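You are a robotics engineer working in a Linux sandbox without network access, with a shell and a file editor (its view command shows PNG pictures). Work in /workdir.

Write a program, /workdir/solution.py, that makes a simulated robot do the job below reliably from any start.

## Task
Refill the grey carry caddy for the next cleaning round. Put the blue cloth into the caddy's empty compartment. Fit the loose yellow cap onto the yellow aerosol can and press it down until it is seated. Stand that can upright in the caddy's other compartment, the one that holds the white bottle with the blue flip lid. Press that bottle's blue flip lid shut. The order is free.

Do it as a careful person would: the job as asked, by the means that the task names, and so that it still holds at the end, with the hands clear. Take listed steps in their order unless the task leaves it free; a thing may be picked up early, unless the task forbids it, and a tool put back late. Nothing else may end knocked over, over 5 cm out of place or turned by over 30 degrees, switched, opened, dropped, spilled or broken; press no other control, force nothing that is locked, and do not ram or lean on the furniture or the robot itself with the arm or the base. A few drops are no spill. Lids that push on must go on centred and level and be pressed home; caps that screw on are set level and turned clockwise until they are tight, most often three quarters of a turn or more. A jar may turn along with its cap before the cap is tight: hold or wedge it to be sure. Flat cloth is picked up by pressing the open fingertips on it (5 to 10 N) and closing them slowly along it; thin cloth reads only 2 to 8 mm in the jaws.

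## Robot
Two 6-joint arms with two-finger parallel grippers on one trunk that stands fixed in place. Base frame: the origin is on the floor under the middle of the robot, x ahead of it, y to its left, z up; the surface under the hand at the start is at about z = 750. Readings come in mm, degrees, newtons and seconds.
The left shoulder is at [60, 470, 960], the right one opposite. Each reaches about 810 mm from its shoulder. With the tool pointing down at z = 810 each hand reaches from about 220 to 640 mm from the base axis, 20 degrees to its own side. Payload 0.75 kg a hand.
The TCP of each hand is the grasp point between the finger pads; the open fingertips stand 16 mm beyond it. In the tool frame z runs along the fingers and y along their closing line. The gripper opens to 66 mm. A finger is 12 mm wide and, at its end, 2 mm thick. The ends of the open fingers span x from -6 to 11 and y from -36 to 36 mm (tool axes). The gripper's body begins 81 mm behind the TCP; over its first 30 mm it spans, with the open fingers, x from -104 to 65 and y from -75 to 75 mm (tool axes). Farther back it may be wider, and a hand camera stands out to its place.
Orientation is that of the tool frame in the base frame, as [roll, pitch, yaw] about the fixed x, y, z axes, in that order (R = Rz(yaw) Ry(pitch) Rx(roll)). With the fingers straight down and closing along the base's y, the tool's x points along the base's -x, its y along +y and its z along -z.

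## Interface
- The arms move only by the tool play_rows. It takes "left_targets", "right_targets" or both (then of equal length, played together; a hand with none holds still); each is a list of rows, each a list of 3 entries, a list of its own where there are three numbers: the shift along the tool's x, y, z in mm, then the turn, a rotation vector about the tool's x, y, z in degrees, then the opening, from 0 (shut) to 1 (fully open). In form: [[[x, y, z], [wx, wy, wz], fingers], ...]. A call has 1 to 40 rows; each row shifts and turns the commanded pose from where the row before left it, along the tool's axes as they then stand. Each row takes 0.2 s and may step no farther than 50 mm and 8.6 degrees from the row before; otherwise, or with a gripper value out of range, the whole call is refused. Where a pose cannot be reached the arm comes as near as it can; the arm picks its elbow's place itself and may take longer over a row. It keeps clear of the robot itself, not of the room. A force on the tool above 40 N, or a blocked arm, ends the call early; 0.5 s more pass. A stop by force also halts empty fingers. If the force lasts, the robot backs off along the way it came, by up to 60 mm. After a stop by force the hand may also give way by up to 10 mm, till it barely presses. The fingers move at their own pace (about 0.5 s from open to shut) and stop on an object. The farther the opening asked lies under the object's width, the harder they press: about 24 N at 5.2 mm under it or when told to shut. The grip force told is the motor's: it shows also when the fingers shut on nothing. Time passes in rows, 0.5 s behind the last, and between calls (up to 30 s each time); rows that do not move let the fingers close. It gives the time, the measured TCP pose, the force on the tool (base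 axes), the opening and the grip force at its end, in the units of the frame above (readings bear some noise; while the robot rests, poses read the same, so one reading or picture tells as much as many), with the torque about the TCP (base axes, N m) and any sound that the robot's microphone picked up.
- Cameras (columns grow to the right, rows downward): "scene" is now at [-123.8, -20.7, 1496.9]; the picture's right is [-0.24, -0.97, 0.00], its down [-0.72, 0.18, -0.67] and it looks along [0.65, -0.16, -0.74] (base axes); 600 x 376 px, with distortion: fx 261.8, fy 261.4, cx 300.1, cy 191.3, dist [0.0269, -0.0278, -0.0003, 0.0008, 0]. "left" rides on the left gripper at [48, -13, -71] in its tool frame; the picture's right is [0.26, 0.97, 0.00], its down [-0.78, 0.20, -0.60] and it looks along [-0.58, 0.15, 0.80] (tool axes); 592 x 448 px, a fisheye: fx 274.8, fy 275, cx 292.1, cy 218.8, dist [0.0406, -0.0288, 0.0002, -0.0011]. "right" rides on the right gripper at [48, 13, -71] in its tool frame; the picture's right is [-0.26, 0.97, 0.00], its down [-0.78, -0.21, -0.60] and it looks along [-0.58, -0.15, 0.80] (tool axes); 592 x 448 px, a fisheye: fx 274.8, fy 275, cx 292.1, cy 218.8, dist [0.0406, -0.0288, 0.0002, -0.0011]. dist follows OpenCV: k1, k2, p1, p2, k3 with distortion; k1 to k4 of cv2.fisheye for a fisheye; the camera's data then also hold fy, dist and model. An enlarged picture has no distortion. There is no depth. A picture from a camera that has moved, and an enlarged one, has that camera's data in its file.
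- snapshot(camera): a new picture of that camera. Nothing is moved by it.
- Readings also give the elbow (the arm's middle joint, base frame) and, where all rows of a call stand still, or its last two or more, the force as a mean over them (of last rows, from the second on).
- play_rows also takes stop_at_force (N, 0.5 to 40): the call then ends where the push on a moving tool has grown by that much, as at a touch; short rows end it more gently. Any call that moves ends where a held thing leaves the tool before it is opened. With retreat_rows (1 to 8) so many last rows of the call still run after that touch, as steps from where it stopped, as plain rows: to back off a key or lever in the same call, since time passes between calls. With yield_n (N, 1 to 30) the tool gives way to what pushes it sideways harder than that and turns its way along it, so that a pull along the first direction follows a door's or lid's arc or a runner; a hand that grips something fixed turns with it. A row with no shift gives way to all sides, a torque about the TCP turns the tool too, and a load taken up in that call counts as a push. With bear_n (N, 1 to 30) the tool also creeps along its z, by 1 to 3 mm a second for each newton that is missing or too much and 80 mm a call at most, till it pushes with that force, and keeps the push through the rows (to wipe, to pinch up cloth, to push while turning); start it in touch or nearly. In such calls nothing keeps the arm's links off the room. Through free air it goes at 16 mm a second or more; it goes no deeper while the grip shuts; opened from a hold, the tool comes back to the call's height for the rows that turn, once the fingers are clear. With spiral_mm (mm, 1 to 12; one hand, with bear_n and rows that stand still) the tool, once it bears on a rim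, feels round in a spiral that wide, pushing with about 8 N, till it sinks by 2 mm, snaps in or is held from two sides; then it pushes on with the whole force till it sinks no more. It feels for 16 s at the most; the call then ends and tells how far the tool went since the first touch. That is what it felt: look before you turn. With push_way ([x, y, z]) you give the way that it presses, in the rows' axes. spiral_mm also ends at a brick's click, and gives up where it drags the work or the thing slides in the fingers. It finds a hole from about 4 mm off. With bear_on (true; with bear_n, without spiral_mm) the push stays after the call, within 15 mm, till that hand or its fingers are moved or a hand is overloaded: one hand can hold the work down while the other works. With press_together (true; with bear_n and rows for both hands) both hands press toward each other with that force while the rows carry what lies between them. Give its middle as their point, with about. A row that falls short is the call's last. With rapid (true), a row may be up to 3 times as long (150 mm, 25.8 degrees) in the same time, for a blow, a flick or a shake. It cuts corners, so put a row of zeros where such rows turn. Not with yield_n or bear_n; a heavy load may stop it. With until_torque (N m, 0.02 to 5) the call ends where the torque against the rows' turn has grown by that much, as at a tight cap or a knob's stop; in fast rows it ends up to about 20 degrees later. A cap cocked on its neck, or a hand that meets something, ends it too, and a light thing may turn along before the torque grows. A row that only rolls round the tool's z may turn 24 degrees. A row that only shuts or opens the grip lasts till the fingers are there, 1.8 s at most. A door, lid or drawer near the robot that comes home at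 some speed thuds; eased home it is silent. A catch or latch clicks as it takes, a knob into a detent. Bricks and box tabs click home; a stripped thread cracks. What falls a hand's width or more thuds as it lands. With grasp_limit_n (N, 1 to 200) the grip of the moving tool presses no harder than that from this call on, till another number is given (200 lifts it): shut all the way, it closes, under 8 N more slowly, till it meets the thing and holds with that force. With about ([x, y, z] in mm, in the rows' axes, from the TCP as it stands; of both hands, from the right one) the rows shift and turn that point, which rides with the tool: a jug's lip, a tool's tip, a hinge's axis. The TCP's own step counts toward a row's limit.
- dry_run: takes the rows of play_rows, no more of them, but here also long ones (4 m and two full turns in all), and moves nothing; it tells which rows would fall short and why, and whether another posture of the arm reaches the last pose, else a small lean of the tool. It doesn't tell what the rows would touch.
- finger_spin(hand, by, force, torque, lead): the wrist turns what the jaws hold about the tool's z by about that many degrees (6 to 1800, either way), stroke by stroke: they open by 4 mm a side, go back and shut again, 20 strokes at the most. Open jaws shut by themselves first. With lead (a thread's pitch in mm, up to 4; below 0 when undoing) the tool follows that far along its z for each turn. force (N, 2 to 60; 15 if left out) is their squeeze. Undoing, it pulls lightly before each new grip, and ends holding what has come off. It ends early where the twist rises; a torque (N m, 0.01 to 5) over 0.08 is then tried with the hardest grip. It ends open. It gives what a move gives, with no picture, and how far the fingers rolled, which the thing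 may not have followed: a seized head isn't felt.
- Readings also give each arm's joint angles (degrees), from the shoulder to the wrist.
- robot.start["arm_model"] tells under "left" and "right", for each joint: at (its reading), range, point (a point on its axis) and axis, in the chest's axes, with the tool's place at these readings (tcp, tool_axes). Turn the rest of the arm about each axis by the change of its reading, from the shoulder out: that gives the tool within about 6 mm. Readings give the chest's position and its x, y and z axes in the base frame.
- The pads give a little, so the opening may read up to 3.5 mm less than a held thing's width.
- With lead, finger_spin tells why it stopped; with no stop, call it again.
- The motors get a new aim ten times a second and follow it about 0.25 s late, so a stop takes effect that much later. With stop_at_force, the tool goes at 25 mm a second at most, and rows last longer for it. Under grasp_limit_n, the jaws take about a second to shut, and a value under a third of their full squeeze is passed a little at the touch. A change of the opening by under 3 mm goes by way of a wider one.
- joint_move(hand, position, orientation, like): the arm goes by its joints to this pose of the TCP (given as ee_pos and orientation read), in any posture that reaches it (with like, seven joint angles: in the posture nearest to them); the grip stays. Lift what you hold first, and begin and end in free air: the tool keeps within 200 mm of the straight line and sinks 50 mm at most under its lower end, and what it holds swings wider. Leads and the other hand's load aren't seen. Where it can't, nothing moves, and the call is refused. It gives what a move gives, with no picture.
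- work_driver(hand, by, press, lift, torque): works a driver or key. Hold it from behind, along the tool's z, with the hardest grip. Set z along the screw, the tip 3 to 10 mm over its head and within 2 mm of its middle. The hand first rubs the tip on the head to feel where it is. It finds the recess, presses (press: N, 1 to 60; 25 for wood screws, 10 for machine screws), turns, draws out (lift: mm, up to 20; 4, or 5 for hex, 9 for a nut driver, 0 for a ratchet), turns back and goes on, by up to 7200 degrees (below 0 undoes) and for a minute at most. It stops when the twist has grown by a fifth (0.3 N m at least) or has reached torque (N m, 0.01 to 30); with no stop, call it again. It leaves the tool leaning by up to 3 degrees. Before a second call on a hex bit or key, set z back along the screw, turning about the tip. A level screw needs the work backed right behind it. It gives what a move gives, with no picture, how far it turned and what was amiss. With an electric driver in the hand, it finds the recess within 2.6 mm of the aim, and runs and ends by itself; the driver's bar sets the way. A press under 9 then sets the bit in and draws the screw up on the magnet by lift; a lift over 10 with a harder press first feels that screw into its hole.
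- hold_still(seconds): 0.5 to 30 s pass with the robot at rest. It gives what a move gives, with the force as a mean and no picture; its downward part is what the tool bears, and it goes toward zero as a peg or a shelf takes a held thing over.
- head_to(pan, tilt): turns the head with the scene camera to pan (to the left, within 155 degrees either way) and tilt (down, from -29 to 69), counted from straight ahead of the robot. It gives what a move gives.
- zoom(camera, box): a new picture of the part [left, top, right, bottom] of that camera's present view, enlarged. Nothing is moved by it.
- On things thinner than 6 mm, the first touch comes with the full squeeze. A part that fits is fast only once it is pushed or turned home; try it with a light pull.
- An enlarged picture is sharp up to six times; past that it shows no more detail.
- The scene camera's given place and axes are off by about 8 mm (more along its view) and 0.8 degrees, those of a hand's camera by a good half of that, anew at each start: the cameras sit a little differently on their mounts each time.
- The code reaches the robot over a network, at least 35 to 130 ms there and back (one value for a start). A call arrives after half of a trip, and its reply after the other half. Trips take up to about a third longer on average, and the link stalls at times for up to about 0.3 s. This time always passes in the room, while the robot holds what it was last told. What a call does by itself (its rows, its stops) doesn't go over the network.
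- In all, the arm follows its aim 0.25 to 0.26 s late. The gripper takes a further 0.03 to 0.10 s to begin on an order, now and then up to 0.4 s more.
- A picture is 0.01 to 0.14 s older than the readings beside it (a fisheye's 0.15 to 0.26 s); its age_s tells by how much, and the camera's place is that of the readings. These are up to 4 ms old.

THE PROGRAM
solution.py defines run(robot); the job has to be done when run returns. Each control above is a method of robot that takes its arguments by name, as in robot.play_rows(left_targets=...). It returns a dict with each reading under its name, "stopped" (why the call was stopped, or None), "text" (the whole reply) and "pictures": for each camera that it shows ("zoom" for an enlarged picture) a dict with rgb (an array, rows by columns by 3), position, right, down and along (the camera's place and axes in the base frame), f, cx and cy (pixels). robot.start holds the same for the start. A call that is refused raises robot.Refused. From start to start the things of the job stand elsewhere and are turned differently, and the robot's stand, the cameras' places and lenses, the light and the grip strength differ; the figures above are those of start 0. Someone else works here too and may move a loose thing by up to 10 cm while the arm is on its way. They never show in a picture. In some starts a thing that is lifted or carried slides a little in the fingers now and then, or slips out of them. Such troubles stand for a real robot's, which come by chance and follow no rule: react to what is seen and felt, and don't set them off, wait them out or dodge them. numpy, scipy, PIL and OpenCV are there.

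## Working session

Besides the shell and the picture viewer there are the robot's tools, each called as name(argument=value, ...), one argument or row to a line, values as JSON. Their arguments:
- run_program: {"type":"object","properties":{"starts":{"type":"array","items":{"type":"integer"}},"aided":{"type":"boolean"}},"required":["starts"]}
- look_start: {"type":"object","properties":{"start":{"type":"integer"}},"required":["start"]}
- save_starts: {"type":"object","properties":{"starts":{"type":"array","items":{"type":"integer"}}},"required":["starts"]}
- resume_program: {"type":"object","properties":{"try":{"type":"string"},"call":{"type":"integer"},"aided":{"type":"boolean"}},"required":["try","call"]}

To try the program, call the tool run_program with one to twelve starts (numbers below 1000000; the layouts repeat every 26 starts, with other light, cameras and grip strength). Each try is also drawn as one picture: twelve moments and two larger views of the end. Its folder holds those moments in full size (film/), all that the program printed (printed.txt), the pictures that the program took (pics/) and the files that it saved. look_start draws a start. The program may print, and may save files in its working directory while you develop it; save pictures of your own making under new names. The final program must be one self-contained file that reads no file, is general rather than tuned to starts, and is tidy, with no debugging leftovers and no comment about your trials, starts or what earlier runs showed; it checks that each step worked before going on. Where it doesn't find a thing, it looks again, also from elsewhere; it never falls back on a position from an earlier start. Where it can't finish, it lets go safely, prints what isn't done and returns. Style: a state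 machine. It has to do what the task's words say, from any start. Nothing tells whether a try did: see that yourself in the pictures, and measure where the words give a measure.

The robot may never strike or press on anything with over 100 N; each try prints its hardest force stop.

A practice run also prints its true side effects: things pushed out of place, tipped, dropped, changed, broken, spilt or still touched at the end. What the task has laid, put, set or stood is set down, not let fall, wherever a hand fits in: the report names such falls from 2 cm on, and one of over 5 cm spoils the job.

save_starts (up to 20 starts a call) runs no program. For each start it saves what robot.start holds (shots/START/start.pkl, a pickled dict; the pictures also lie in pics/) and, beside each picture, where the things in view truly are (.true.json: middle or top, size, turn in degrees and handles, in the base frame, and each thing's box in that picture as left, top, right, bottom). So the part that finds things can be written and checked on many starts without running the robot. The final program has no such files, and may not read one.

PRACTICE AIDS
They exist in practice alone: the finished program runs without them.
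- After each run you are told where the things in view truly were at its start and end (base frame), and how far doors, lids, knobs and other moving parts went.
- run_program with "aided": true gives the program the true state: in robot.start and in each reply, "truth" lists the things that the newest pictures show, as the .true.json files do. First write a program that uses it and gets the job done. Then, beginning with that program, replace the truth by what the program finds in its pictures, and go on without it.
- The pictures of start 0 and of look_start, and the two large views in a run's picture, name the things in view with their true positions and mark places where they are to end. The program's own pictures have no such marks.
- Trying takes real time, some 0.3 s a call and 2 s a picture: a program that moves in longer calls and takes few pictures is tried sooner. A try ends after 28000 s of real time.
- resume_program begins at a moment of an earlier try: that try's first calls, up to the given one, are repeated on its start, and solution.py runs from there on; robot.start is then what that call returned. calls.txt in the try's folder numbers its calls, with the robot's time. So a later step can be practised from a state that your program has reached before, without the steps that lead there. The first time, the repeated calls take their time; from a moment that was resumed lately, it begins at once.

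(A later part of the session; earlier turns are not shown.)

View /workdir/view/a.png

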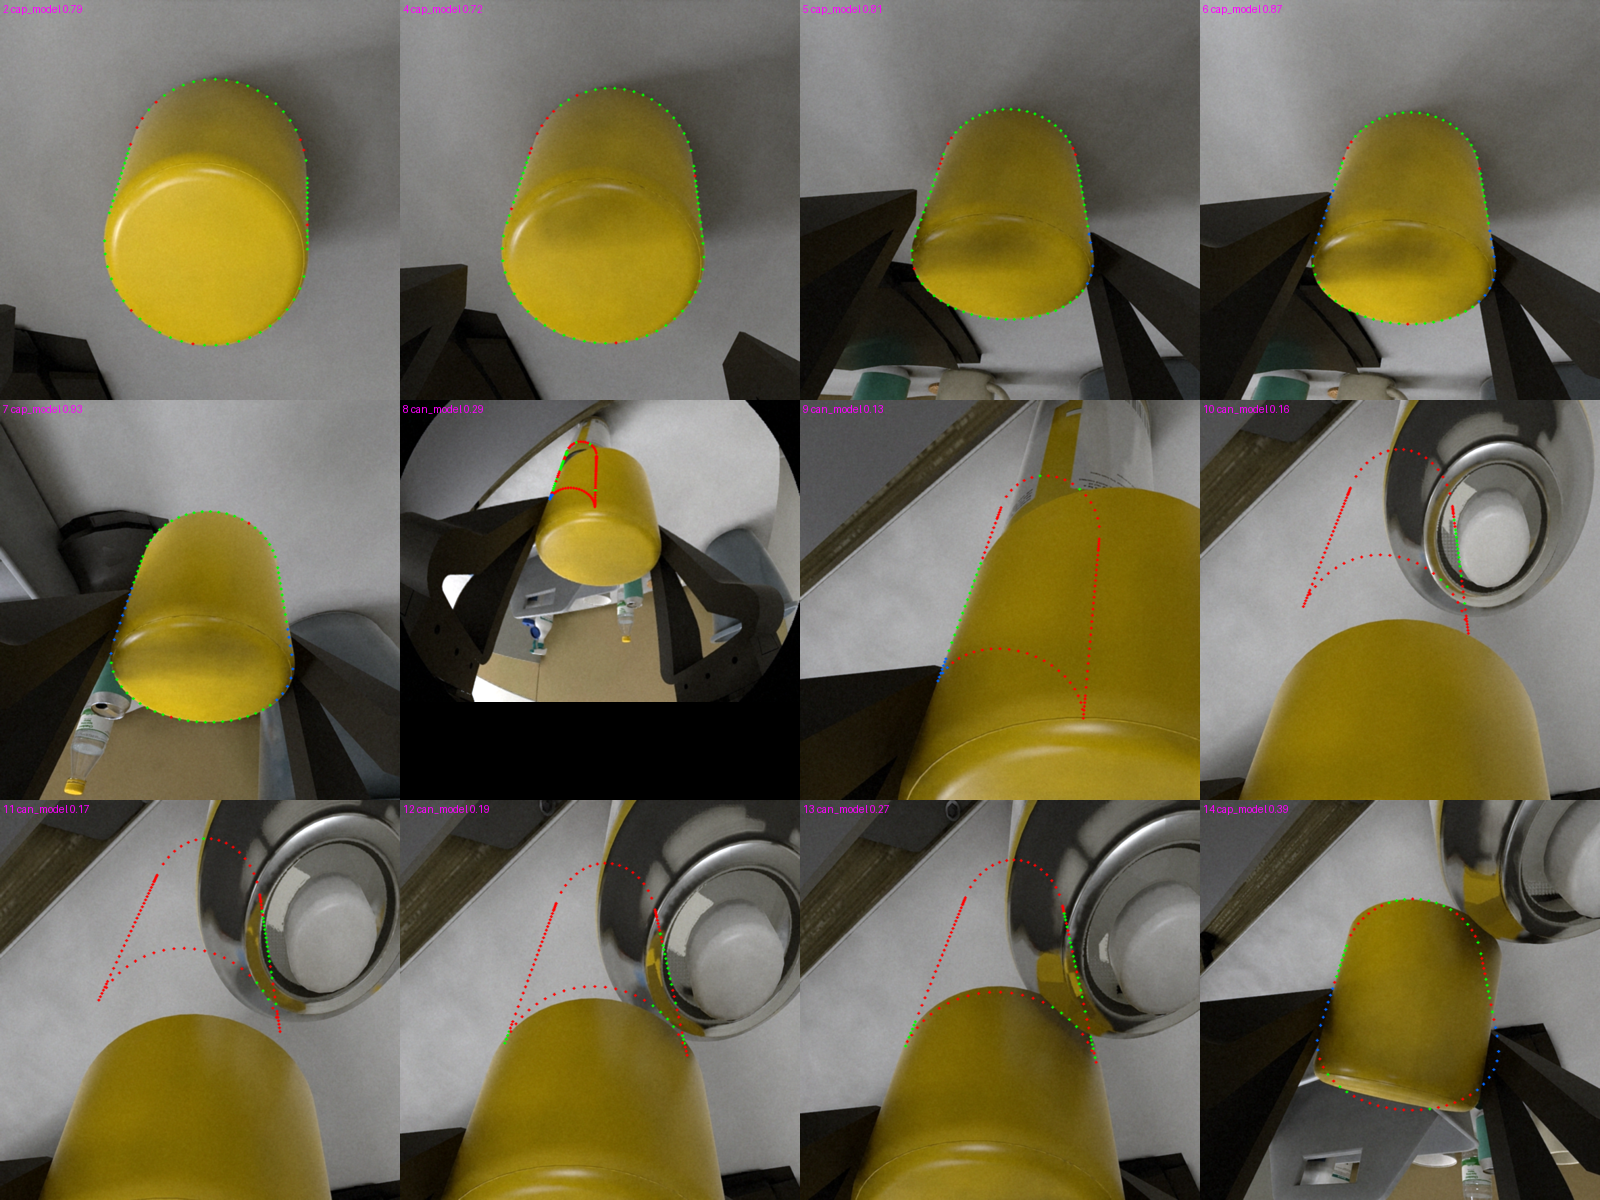

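```bash
cd /workdir && ls && wc -l src/* && cat src/a_geometry.py src/b_fit.py
```

```text
build.sh
exp1.py
pics
runs
shots
solution.py
src
start0
tools
view
  181 src/a_geometry.py
  162 src/b_fit.py
  141 src/c_models.py
   63 src/d_find.py
  216 src/e_robot.py
   38 src/z_dev.py
  801 total
import cv2
import numpy as np
from scipy.optimize import least_squares
from scipy.spatial.transform import Rotation

UP = np.array([0.0, 0.0, 1.0])
TABLE_Z = 750.0


# ---------------------------------------------------------------- geometry

def vec(*values):
    return np.array(values, dtype=float)


def norm(v):
    return float(np.linalg.norm(v))


def unit(v):
    return v / np.maximum(np.linalg.norm(v, axis=-1, keepdims=True), 1e-9)


def turn(rotvec):
    """Rotation matrix of a rotation vector in degrees."""
    return Rotation.from_rotvec(rotvec, degrees=True).as_matrix()


def turn_vector(matrix):
    return Rotation.from_matrix(matrix).as_rotvec(degrees=True)


def turn_onto(a, b):
    """Smallest rotation that takes direction a to direction b."""
    return turn(unit(np.cross(a, b)) * angle_between(a, b))


def angle_between(a, b):
    return float(np.degrees(np.arctan2(norm(np.cross(a, b)), np.dot(a, b))))


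def heading(azimuth):
    return vec(np.cos(np.radians(azimuth)), np.sin(np.radians(azimuth)), 0.0)


def azimuth_of(v):
    return float(np.degrees(np.arctan2(v[1], v[0])))


def wrap(angle, period=360.0):
    return (angle + period / 2) % period - period / 2


def tool_axes(azimuth, tilt=0.0):
    """Fingers down, swung by `tilt` toward `azimuth`; the hand camera looks that way too."""
    return turn(UP * azimuth) @ turn(vec(0, -tilt, 0)) @ np.diag([-1.0, 1.0, -1.0])


class Pose:
    """A place `p` and axes `R` (columns)."""

    def __init__(self, p, R=None):
        self.p = np.array(p, dtype=float)
        self.R = np.eye(3) if R is None else np.array(R, dtype=float)

    def __matmul__(self, other):
        return Pose(self.place(other.p), self.R @ other.R)

    def inverse(self):
        return Pose(-self.R.T @ self.p, self.R.T)

    def place(self, points):
        return np.asarray(points, dtype=float) @ self.R.T + self.p

    def local(self, points):
        return (np.asarray(points, dtype=float) - self.p) @ self.R

    def shifted(self, shift):
        return Pose(self.p + shift, self.R)

    @property
    def axis(self):
        return self.R[:, 2]

    @property
    def yaw(self):
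        return azimuth_of(self.R[:, 0])


# ---------------------------------------------------------------- pictures

class Lens:
    """Maps points in a camera's axes to pixels."""

    def __init__(self, picture):
        self.model, self.dist = picture.get("model"), picture.get("dist")
        self.focal = vec(picture["f"], picture.get("fy", picture["f"]))
        self.centre = vec(picture["cx"], picture["cy"])
        self.size = vec(*np.shape(picture["rgb"])[1::-1])

    def project(self, points):
        x, y, z = np.moveaxis(points, -1, 0)
        k = self.dist
        if self.model == "fisheye":
            r = np.hypot(x, y) + 1e-9
            t = np.minimum(np.arctan2(r, z), 1.4)
            scale = t * (1 + k[0] * t ** 2 + k[1] * t ** 4 + k[2] * t ** 6 + k[3] * t ** 8) / r
            a, b = x * scale, y * scale
        else:
            a, b = x / np.maximum(z, 1e-3), y / np.maximum(z, 1e-3)
            if self.model is not None:
                r2 = np.minimum(a * a + b * b, 2.2)
                scale = 1 + k[0] * r2 + k[1] * r2 ** 2 + k[4] * r2 ** 3
                a, b = (a * scale + 2 * k[2] * a * b + k[3] * (r2 + 2 * a * a),
                        b * scale + 2 * k[3] * a * b + k[2] * (r2 + 2 * b * b))
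        return np.stack([a, b], axis=-1) * self.focal + self.centre


def camera_pose(picture):
    u, _, v = np.linalg.svd(np.array([picture[k] for k in ("right", "down", "along")], dtype=float).T)
    return Pose(picture["position"], u @ v)


class View:
    """A picture, freed of its colour cast, with the pose of its camera and the cones in which that is blind."""

    def __init__(self, picture, cast=1.0, pose=None, blind=()):
        self.lens, self.blind = Lens(picture), blind
        self.pose = camera_pose(picture) if pose is None else pose
        self.rgb = cv2.GaussianBlur(np.asarray(picture["rgb"], dtype=np.float32) / np.float32(cast), (0, 0), 0.7)
        self.usable = np.ones(self.rgb.shape[:2], dtype=np.uint8)
        if self.lens.model == "fisheye":
            rows, columns = np.indices(self.usable.shape)
            self.usable[np.hypot(columns - picture["cx"], rows - picture["cy"]) > 1.09 * picture["f"]] = 0

    def project(self, points):
        return self.lens.project(self.pose.local(points))

    def sample(self, points):
        """Colours at these points, and whether each lies in the usable part of the picture."""
        uv = np.clip(self.project(points), -9.0, 9999.0).astype(np.float32)
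        flat = uv.reshape(-1, 2)
        padded = np.pad(flat, ((0, -len(flat) % 512), (0, 0))).reshape(-1, 512, 2)
        colour = cv2.remap(self.rgb, padded, None, cv2.INTER_LINEAR, borderMode=cv2.BORDER_REPLICATE)
        seen = cv2.remap(self.usable, padded, None, cv2.INTER_NEAREST)
        seen = seen.ravel()[:len(flat)].reshape(uv.shape[:-1]) > 0
        for planes in self.blind:
            seen &= (unit(self.pose.local(points)) @ planes.T).max(axis=-1) > 0.008
        return colour.reshape(-1, 3)[:len(flat)].reshape(uv.shape[:-1] + (3,)), seen


def colour_cast(picture):
    """The colour that grey things have in this picture."""
    pixels = cv2.blur(np.asarray(picture["rgb"], dtype=np.float32), (3, 3)).reshape(-1, 3)
    top = pixels.max(axis=1)
    grey = pixels[(top > 70) & (top < 245) & (top - pixels.min(axis=1) < 0.38 * top)]
    return np.median(grey / grey.mean(axis=1, keepdims=True), axis=0) if len(grey) > 500 else np.ones(3)


def ramp(value, low, high):
    return np.clip((value - low) / (high - low), 0.0, 1.0)


def yellowness(rgb):
    r, g, b = np.moveaxis(rgb, -1, 0)
    return ramp((np.minimum(r, g) - b) / (np.maximum(r, g) + 12.0), 0.15, 0.6)


def blueness(rgb):
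    """The deep blue of the bottle's collar and lid."""
    r, g, b = np.moveaxis(rgb, -1, 0)
    return ramp((b - r) / (b + 8.0), 0.2, 0.5) * ramp((b - g) / (b + 8.0), 0.26, 0.36)


def is_cloth(rgb):
    r, g, b = np.moveaxis(rgb, -1, 0)
    return (b > 25) & (r < 0.64 * b) & (g > 0.645 * b) & (g < 0.85 * b)


def brightness(rgb):
    return np.log(rgb.mean(axis=-1) + 8.0)


# ---------------------------------------------------------------- fitting outlines to pictures

class Outline:
    """Edge points of a model: place, direction of the edge, and the side on which its colour fades."""

    def __init__(self, eye, parts):
        parts = [part for part in parts if len(part[1])]
        self.colour = np.concatenate([np.full(len(p), COLOURS.index(c)) for c, p, _, _ in parts])
        self.points = np.concatenate([p for _, p, _, _ in parts])
        self.along = unit(np.concatenate([np.broadcast_to(t, p.shape) for _, p, t, _ in parts]))
        outward = np.concatenate([np.broadcast_to(o, p.shape) for _, p, _, o in parts])
        across = unit(np.cross(self.points - eye, self.along))
        self.across = across * np.sign(np.sum(across * outward, axis=1))[:, None]


def darkness(rgb):
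    return np.clip(rgb.max(axis=-1), 0.0, 90.0) / -50.0


def contrast(rgb):
    """Marks edges that may show as any change of colour."""
    return np.zeros(rgb.shape[:-1], dtype=np.float32)


COLOURS = [yellowness, blueness, brightness, darkness, contrast]


def line(colour, start, end, outward, count):
    start, end = np.asarray(start, dtype=float), np.asarray(end, dtype=float)
    return colour, start + np.linspace(0, 1, count)[:, None] * (end - start), end - start, np.asarray(outward, float)


def arc(colour, radius, z, middle, half_angle, outward, count):
    """Part of a circle round the model's axis; `outward` is (radial, axial)."""
    a = middle + np.linspace(-half_angle, half_angle, count)
    radial = np.stack([np.cos(a), np.sin(a), 0 * a], axis=1)
    return colour, radial * radius + UP * z, np.cross(UP, radial), radial * outward[0] + UP * outward[1]


def facing(eye, radius):
    """Middle and half width of the side of a cylinder that faces the eye."""
    return np.arctan2(eye[1], eye[0]), np.arccos(min(radius / max(np.hypot(eye[0], eye[1]), 1e-6), 1.0))


def cylinder_sides(colour, eye, radius, low, high, count, taper=0.0):
    """Both silhouette lines of a cylinder whose radius shrinks by `taper` for each mm of height."""
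    middle, half = facing(eye, radius - taper * eye[2])
    if half < 0.2:
        return []
    sides = [heading(np.degrees(middle + s * half)) for s in (-1, 1)]
    return [line(colour, side * (radius - taper * low) + UP * low, side * (radius - taper * high) + UP * high,
                 side, count) for side in sides]


def rounded_edge(colour, eye, radius, top, fillet, count):
    """Silhouette of a cylinder's rounded top edge."""
    a = np.arctan2(eye[1], eye[0]) + np.pi + np.linspace(-np.pi, np.pi, count, endpoint=False)
    radial = np.stack([np.cos(a), np.sin(a), 0 * a], axis=1)
    core = radial * (radius - fillet) + UP * (top - fillet)
    out, up = np.sum((eye - core) * radial, axis=1), (eye - core)[:, 2]
    slope = np.arctan2(up, out) - np.arccos(np.minimum(fillet / np.hypot(out, up), 1.0))
    slope = np.radians(wrap(np.degrees(slope)))
    keep = (slope > 0.1) & (slope < np.pi / 2)
    normal = radial * np.cos(slope)[:, None] + UP * np.sin(slope)[:, None]
    return colour, (core + normal * fillet)[keep], np.cross(UP, radial)[keep], normal[keep]


def channels(outline, rgb):
    """Each edge point's own colour measure; the first axis of `rgb` runs over the points."""
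    values = np.zeros(rgb.shape[:-1], dtype=np.float32)
    for index in np.unique(outline.colour):
        values[outline.colour == index] = COLOURS[index](rgb[outline.colour == index])
    return values


def find_edges(view, pose, outline, reach):
    """Offset (mm) and strength of the model's edge near each outline point, and which points are in view."""
    points, across, along = pose.place(outline.points), outline.across @ pose.R.T, outline.along @ pose.R.T
    pixel = 1.0 / np.maximum(np.linalg.norm(view.project(points + across) - view.project(points), axis=1), 1e-3)
    step = np.maximum(0.75 * pixel, reach / 14.0)
    ticks = np.arange(-17, 18)
    grid = (points[:, None, None] + (step[:, None] * ticks)[..., None, None] * across[:, None, None]
            + (step[:, None, None, None] * vec(-2, 0, 2)[:, None]) * along[:, None, None])
    rgb, seen = view.sample(grid)
    rgb, seen = rgb.mean(axis=2), seen.all(axis=2)
    values = channels(outline, rgb)
    fall = (values[:, :-4] + values[:, 1:-3] - values[:, 3:-1] - values[:, 4:]) / 2
    change = np.linalg.norm(np.sqrt(rgb[:, 1:-3] + 4) - np.sqrt(rgb[:, 3:-1] + 4), axis=2)
    fall = np.where((outline.colour == COLOURS.index(contrast))[:, None], 0.15 * change, fall)
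    fall = np.where(seen[:, :-4] & seen[:, 4:], np.maximum(fall, 0.0), 0.0)
    response = np.sqrt(fall) * change
    distance = ticks[2:-2] * step[:, None] / np.maximum(reach, 2.5 * step)[:, None]
    best = 1 + np.argmax((response * np.exp(-distance ** 2) * (np.abs(distance) < 1.2))[:, 1:-1], axis=1)
    rows = np.arange(len(best))
    before, peak, after = (response[rows, best + i] for i in (-1, 0, 1))
    offset = (ticks[2:-2][best] + np.clip(0.5 * (after - before) / np.maximum(2 * peak - before - after, 1e-6), -1, 1))
    strength = np.where(peak >= np.maximum(before, after), fall[rows, best], 0.0)
    return offset * step, strength, seen[:, 14:21].all(axis=1), pixel


class Fit:
    """A fitted pose, the share of its visible outline that the pictures confirm, and the share that is visible."""

    def __init__(self, pose, support, visible):
        self.pose, self.support, self.visible = pose, support, visible


def refine(views, model, pose, spread, reaches=(6, 4, 3, 2, 1.5, 1), prior=None):
    """Fits the model's outline to edges; `spread` is the prior's freedom (x, y, z in mm, three turns in degrees)."""
    prior = pose if prior is None else prior
    support = visible = 0.0
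    for reach in reaches:
        found = []
        for view in views:
            eye = pose.local(view.pose.p)
            outline = Outline(eye, model(eye))
            offset, strength, seen, pixel = find_edges(view, pose, outline, reach)
            arm, across = outline.points @ pose.R.T, outline.across @ pose.R.T
            found.append((np.hstack([across, np.radians(np.cross(arm, across))]), offset,
                          np.clip(strength / 0.12 - 0.3, 0.0, 1.0) * seen, seen, pixel))
        jacobian, offset, weight, seen, pixel = (np.concatenate(column) for column in zip(*found))
        noise = np.maximum(0.8 * pixel, 0.2)
        drift = np.concatenate([pose.p - prior.p, turn_vector(pose.R @ prior.R.T)])
        stiffness = np.diag(1.0 / np.asarray(spread, dtype=float) ** 2)
        move = np.zeros(6)
        for width in (1.2, 0.9, 0.7, 0.5, 0.5):
            error = (offset - jacobian @ move) / np.maximum(width * reach, 2.5 * noise)
            w = weight * np.maximum(1 - error ** 2, 0.0) ** 2 / (3 * noise) ** 2
            move = np.linalg.solve((jacobian.T * w) @ jacobian + stiffness, (jacobian.T * w) @ offset - stiffness @ drift)
        pose = Pose(pose.p + move[:3], turn(move[3:]) @ pose.R)
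        agrees = (np.abs(offset - jacobian @ move) < np.maximum(2 * noise, 0.7)) & (weight > 0.5)
        support, visible = agrees.sum() / max(seen.sum(), 0.3 * len(seen)), seen.mean()
    return Fit(pose, support, visible)


def outline_scores(view, model, pose, shifts, width, ceiling=0.6):
    """How well the colours fall off across the outline when the model is moved by each of the shifts."""
    eye = pose.local(view.pose.p)
    outline = Outline(eye, model(eye))
    points, across = pose.place(outline.points), outline.across @ pose.R.T * width
    inner, seen = view.sample((points - across)[:, None] + shifts)
    outer, seen_too = view.sample((points + across)[:, None] + shifts)
    fall = np.clip(channels(outline, inner) - channels(outline, outer), -0.3 * ceiling, ceiling) / ceiling
    coloured = outline.colour != COLOURS.index(contrast)
    seen &= seen_too & coloured[:, None]
    return (fall * seen).sum(axis=0) / np.maximum(seen.sum(axis=0), 0.6 * coloured.sum())


def level_grid(radius, step):
    ticks = np.arange(-round(radius / step), round(radius / step) + 1) * float(step)
    return np.array([(x, y, 0.0) for x in ticks for y in ticks])


def peaks(scores, places, count, apart):
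    """Indices of the best scores whose places lie well apart."""
    scores, chosen = scores.copy(), []
    while len(chosen) < count and scores.max() > 0:
        chosen.append(int(np.argmax(scores)))
        scores[np.linalg.norm(places - places[chosen[-1]], axis=1) < apart] = 0
    return chosen
```

```bash
cd /workdir && cat src/c_models.py src/d_find.py
```

```text
# ---------------------------------------------------------------- the things' shapes (mm)

CAP_RADIUS, CAP_HEIGHT, CAP_FILLET, CAP_TAPER = 28.5, 51.8, 4.3, 0.029
CAN_RADIUS, CAN_HEIGHT, CAP_SEAT = 27.8, 195.0, 160.0
LABEL_LOW, LABEL_HIGH, LABEL_BAND = 3.4, 162.7, 16.0
CADDY_HALF_LENGTH, CADDY_HALF_WIDTH, CADDY_CORNER = 180.0, 129.7, 34.3
RIM_HEIGHT, RIM_BAND, CADDY_FLOOR = 119.0, 6.0, 4.0
HANDLE_HEIGHT, HANDLE_HALF_LENGTH, DIVIDER_HALF, DIVIDER_SLOPE = 211.4, 99.5, 5.4, 1.25
COLLAR_RADIUS, COLLAR_HEIGHT, COLLAR_TOP = 19.8, 12.8, 209.3
HINGE_X, HINGE_Z, LID_RADIUS, LID_THICKNESS, LID_LOW = 20.0, 2.2, 19.7, 7.9, -1.4
TIP = vec(3.0, -1.2, 16.0)


def finger_edges(gap, side):
    """A fingertip's corners (inner front, inner rear, outer front) and the ways its long edges run."""
    front = TIP + vec(5.04, side * gap / 2, 0)
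    return (front, front - vec(10.08, 0, 0), front + vec(0, side * 1.4, 0),
            vec(0.197, side * 0.451, -1), vec(-0.348, side * 0.096, -1))


def fingers_model(gap):
    """The open fingers as the hand's own camera sees them, in the tool frame."""
    parts = []
    for side in (-1, 1):
        front, rear, outer, front_run, rear_run = finger_edges(gap, side)
        parts += [line(darkness, outer + front_run, outer + 28 * front_run, (1, side, 0), 12),
                  line(darkness, 0.9 * front + 0.1 * rear, 0.1 * front + 0.9 * rear, (0, -side, 1), 10),
                  line(darkness, rear + rear_run, rear + 40 * rear_run, (-1, -side, 0), 12)]
    return lambda eye: parts


def finger_shadows(mount, gap):
    """For each finger, the planes (camera axes) that bound what it hides."""
    shadows = []
    for side in (-1, 1):
        front, rear, outer, front_run, rear_run = finger_edges(gap, side)
        inside = mount.local(front + 10 * (front_run + rear_run))
        edges = [(outer, outer + front_run), (front, rear), (rear, rear + rear_run)]
        normals = unit(np.array([np.cross(*mount.local(edge)) for edge in edges]))
        shadows.append(-normals * np.sign(normals @ inside)[:, None])
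    return shadows


def cap_model(eye):
    """The cap, from the middle of its open lower end."""
    middle, half = facing(eye, CAP_RADIUS)
    wall = CAP_HEIGHT - CAP_FILLET
    return (cylinder_sides(yellowness, eye, CAP_RADIUS, 2, wall - 1, 14, CAP_TAPER)
            + [arc(yellowness, CAP_RADIUS, 0.0, middle, 0.93 * half, (0, -1), 22),
               rounded_edge(yellowness, eye, CAP_RADIUS - CAP_TAPER * wall, CAP_HEIGHT, CAP_FILLET, 48)])


def can_model(eye):
    """The bare can, from the middle of its foot: its sides and the yellow bands at both ends of its label."""
    middle, half = facing(eye, CAN_RADIUS)
    return (cylinder_sides(yellowness, eye, CAN_RADIUS, LABEL_LOW + 2, LABEL_LOW + LABEL_BAND - 2, 5)
            + cylinder_sides(yellowness, eye, CAN_RADIUS, LABEL_HIGH - LABEL_BAND + 2, LABEL_HIGH - 2, 6)
            + cylinder_sides(contrast, eye, CAN_RADIUS, LABEL_LOW + LABEL_BAND, LABEL_HIGH - LABEL_BAND, 24)
            + [arc(yellowness, CAN_RADIUS, LABEL_LOW, middle, 0.85 * half, (0, -1), 16),
               arc(yellowness, CAN_RADIUS, LABEL_HIGH, middle, 0.85 * half, (0, 1), 22)])


def capped_can_model(eye):
    """The can with its cap on, from the middle of its foot."""
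    middle, half = facing(eye, CAN_RADIUS)
    cap = placed(Pose(UP * CAP_SEAT), cap_model, eye)
    return (cap[:-2] + cap[-1:]
            + cylinder_sides(yellowness, eye, CAN_RADIUS, LABEL_LOW + 2, LABEL_LOW + LABEL_BAND - 2, 5)
            + cylinder_sides(contrast, eye, CAN_RADIUS, LABEL_LOW + LABEL_BAND, CAP_SEAT - 3, 24)
            + [arc(yellowness, CAN_RADIUS, LABEL_LOW, middle, 0.85 * half, (0, -1), 16)])


def divider_height(y):
    return HANDLE_HEIGHT - DIVIDER_SLOPE * np.maximum(np.abs(y) - HANDLE_HALF_LENGTH, 0.0)


def caddy_model(eye):
    """The caddy, from the middle of its foot, its length along y: the light bands of its rim and divider."""
    parts = []
    for sx in (-1, 1):
        for sy in (-1, 1):
            for inset, fade in ((RIM_BAND, -1), (0.0, 1)):
                x, y, radius = CADDY_HALF_WIDTH - inset, CADDY_HALF_LENGTH - inset, CADDY_CORNER - inset
                corner = vec(sx * (x - radius), sy * (y - radius), RIM_HEIGHT)
                colour = brightness if fade < 0 else contrast
                _, points, along, outward = arc(colour, radius, 0, np.arctan2(sy, sx), 0.6, (fade, 0), 4)
                parts += [line(colour, (sx * x, sy * 7, RIM_HEIGHT), (sx * x, corner[1], RIM_HEIGHT), (sx * fade, 0, 0), 12),
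                          line(colour, (sx * 18, sy * y, RIM_HEIGHT), (corner[0], sy * y, RIM_HEIGHT), (0, sy * fade, 0), 9),
                          (colour, points + corner, along, outward)]
    parts = [unhidden(eye, part) for part in parts]
    near = np.sign(eye[0]) or 1.0
    for sy in (-1, 1):
        top = [vec(0, sy * y, divider_height(y)) for y in
               (5, HANDLE_HALF_LENGTH - 18, HANDLE_HALF_LENGTH + 12, CADDY_HALF_LENGTH - 14)]
        for sx in (-1, 1):
            colour, side = brightness if sx == near else contrast, vec(sx * DIVIDER_HALF, 0, 0)
            parts += [line(colour, top[0] + side, top[1] + side, side, 9),
                      line(colour, top[2] + side, top[3] + side, side, 9)]
    return parts


def unhidden(eye, part):
    """The part without those of its points that the caddy's divider hides."""
    colour, points, along, outward = part
    share = eye[0] / (eye[0] - points[:, 0] + 1e-6)
    crossing = eye + share[:, None] * (points - eye)
    keep = (share < 0) | (share > 1) | (crossing[:, 2] > divider_height(crossing[:, 1]) + 10)
    return colour, points[keep], np.broadcast_to(along, points.shape)[keep], np.broadcast_to(outward, points.shape)[keep]


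def plain_cylinder(colour, eye, radius, height, count):
    """Outer contour of a short cylinder that stands on z = 0."""
    middle, half = facing(eye, radius)
    near_z, far_z = (0.0, height) if eye[2] > height / 2 else (height, 0.0)
    parts = cylinder_sides(colour, eye, radius, 0.15 * height, 0.85 * height, 3)
    parts.append(arc(colour, radius, far_z, middle + np.pi, np.pi - half - 0.1, (1, 0.01 * (far_z - near_z)), count))
    if half > 0.3:
        parts.append(arc(colour, radius, near_z, middle, half - 0.1, (1, 0.01 * (near_z - far_z)), count * 2 // 3))
    return parts


def placed(pose, shape, eye):
    """The parts of `shape` when its frame lies at `pose` in the model's frame."""
    return [(colour, pose.place(points), along @ pose.R.T, outward @ pose.R.T)
            for colour, points, along, outward in shape(pose.local(eye))]


def collar_model(eye):
    """The bottle's blue collar, from the middle of its top; the hinge lies toward +x."""
    return placed(Pose(-UP * COLLAR_HEIGHT), lambda e: plain_cylinder(blueness, e, COLLAR_RADIUS, COLLAR_HEIGHT, 24), eye)


def lid_pose(angle):
    """The flip lid's frame (middle of its lower edge) in the collar's frame."""
    return Pose(vec(HINGE_X, 0, HINGE_Z), turn(vec(0, angle, 0))) @ Pose(vec(-HINGE_X, 0, LID_LOW))


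def lid_model(angle):
    return lambda eye: placed(lid_pose(angle), lambda e: plain_cylinder(blueness, e, LID_RADIUS, LID_THICKNESS, 24), eye)


# ---------------------------------------------------------------- finding the things

STANDING = (25, 25, 4, 0.7, 0.7, 0.01)


def candidates(view, model, middle, radius, count, step=4.0, width=3.0, tile=60.0):
    """The likeliest poses of the model within `radius` of `middle`, at that height and turned like it."""
    places, scores = [], []
    tile = min(tile, radius)
    for centre in level_grid(radius - tile, 2 * tile if radius > tile else 1.0):
        shifts = level_grid(tile, step)
        places.append(middle.p + centre + shifts)
        scores.append(outline_scores(view, model, middle.shifted(centre), shifts, width))
    places, scores = np.concatenate(places), np.concatenate(scores)
    return [(Pose(places[i], middle.R), float(scores[i])) for i in peaks(scores, places, count, 25.0)]


def level_map(view, middle, yaw, half_x, half_y, step):
    """The picture laid out on the level plane through `middle`: points, colours, and which are in view."""
    x, y = np.meshgrid(np.arange(-half_x, half_x + 1, step), np.arange(-half_y, half_y + 1, step), indexing="ij")
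    points = middle + x[..., None] * heading(yaw) + y[..., None] * heading(yaw + 90)
    return (points,) + view.sample(points)


def caddy_candidates(view, middle, radius, count):
    """Poses at which straight edges run where the caddy's four rims and its handle would be."""
    step, found = 3.0, []
    nx, ny = int(round((CADDY_HALF_WIDTH - 3) / step)), int(round((CADDY_HALF_LENGTH - 3) / step))
    for yaw in np.arange(-45.0, 45.1, 2.5):
        layers = []
        for height in (RIM_HEIGHT, HANDLE_HEIGHT):
            points, rgb, seen = level_map(view, middle + UP * height, yaw, radius + 135, radius + 186, step)
            layers.append((brightness(rgb), seen))

        def lines(layer, axis, length, band):
            image, seen = layers[layer]
            smooth = cv2.blur(image, (7, 1) if axis == 0 else (1, 7))
            sides = np.stack([np.roll(smooth, band, axis), np.roll(smooth, -band, axis)])
            edge = np.clip((smooth - sides.min(axis=0)) / 0.12, 0, 1) * seen * np.roll(seen, band, axis)
            edge *= np.clip((smooth - sides.mean(axis=0)) / 0.06, 0, 1)
            size = int(length / step) | 1
            return cv2.blur(edge.astype(np.float32), (size, 1) if axis == 0 else (1, size), borderType=cv2.BORDER_CONSTANT)

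        long_side, short_side, handle = lines(0, 0, 290, 2), lines(0, 1, 190, 2), lines(1, 0, 180, 3)
        parts = [np.roll(long_side, s * nx, 0) for s in (-1, 1)] + [np.roll(short_side, s * ny, 1) for s in (-1, 1)]
        parts = [cv2.dilate(part, np.ones((3, 3), np.uint8)) + 0.3 * part for part in parts + [handle]]
        score = np.prod(np.array(parts) + 0.15, axis=0)[nx:-nx, ny:-ny]
        best = np.unravel_index(np.argmax(score), score.shape)
        place = points[nx:-nx, ny:-ny][best] - UP * HANDLE_HEIGHT
        found.append((float(score[best]), Pose(place, turn(UP * yaw))))
    return [pose for _, pose in sorted(found, key=lambda item: -item[0])[:count]]


def cloth_patch(view, middle, half_x, half_y):
    """The points of the largest patch of cloth on the level plane through `middle`."""
    points, rgb, seen = level_map(view, middle, 0.0, half_x, half_y, 3.0)
    mask = cv2.morphologyEx((is_cloth(rgb) & seen).astype(np.uint8), cv2.MORPH_OPEN, np.ones((3, 3), np.uint8))
    count, labels, stats, _ = cv2.connectedComponentsWithStats(mask)
    if count < 2:
        return points[:0, 0]
    return points[labels == 1 + np.argmax(stats[1:, cv2.CC_STAT_AREA])]
```

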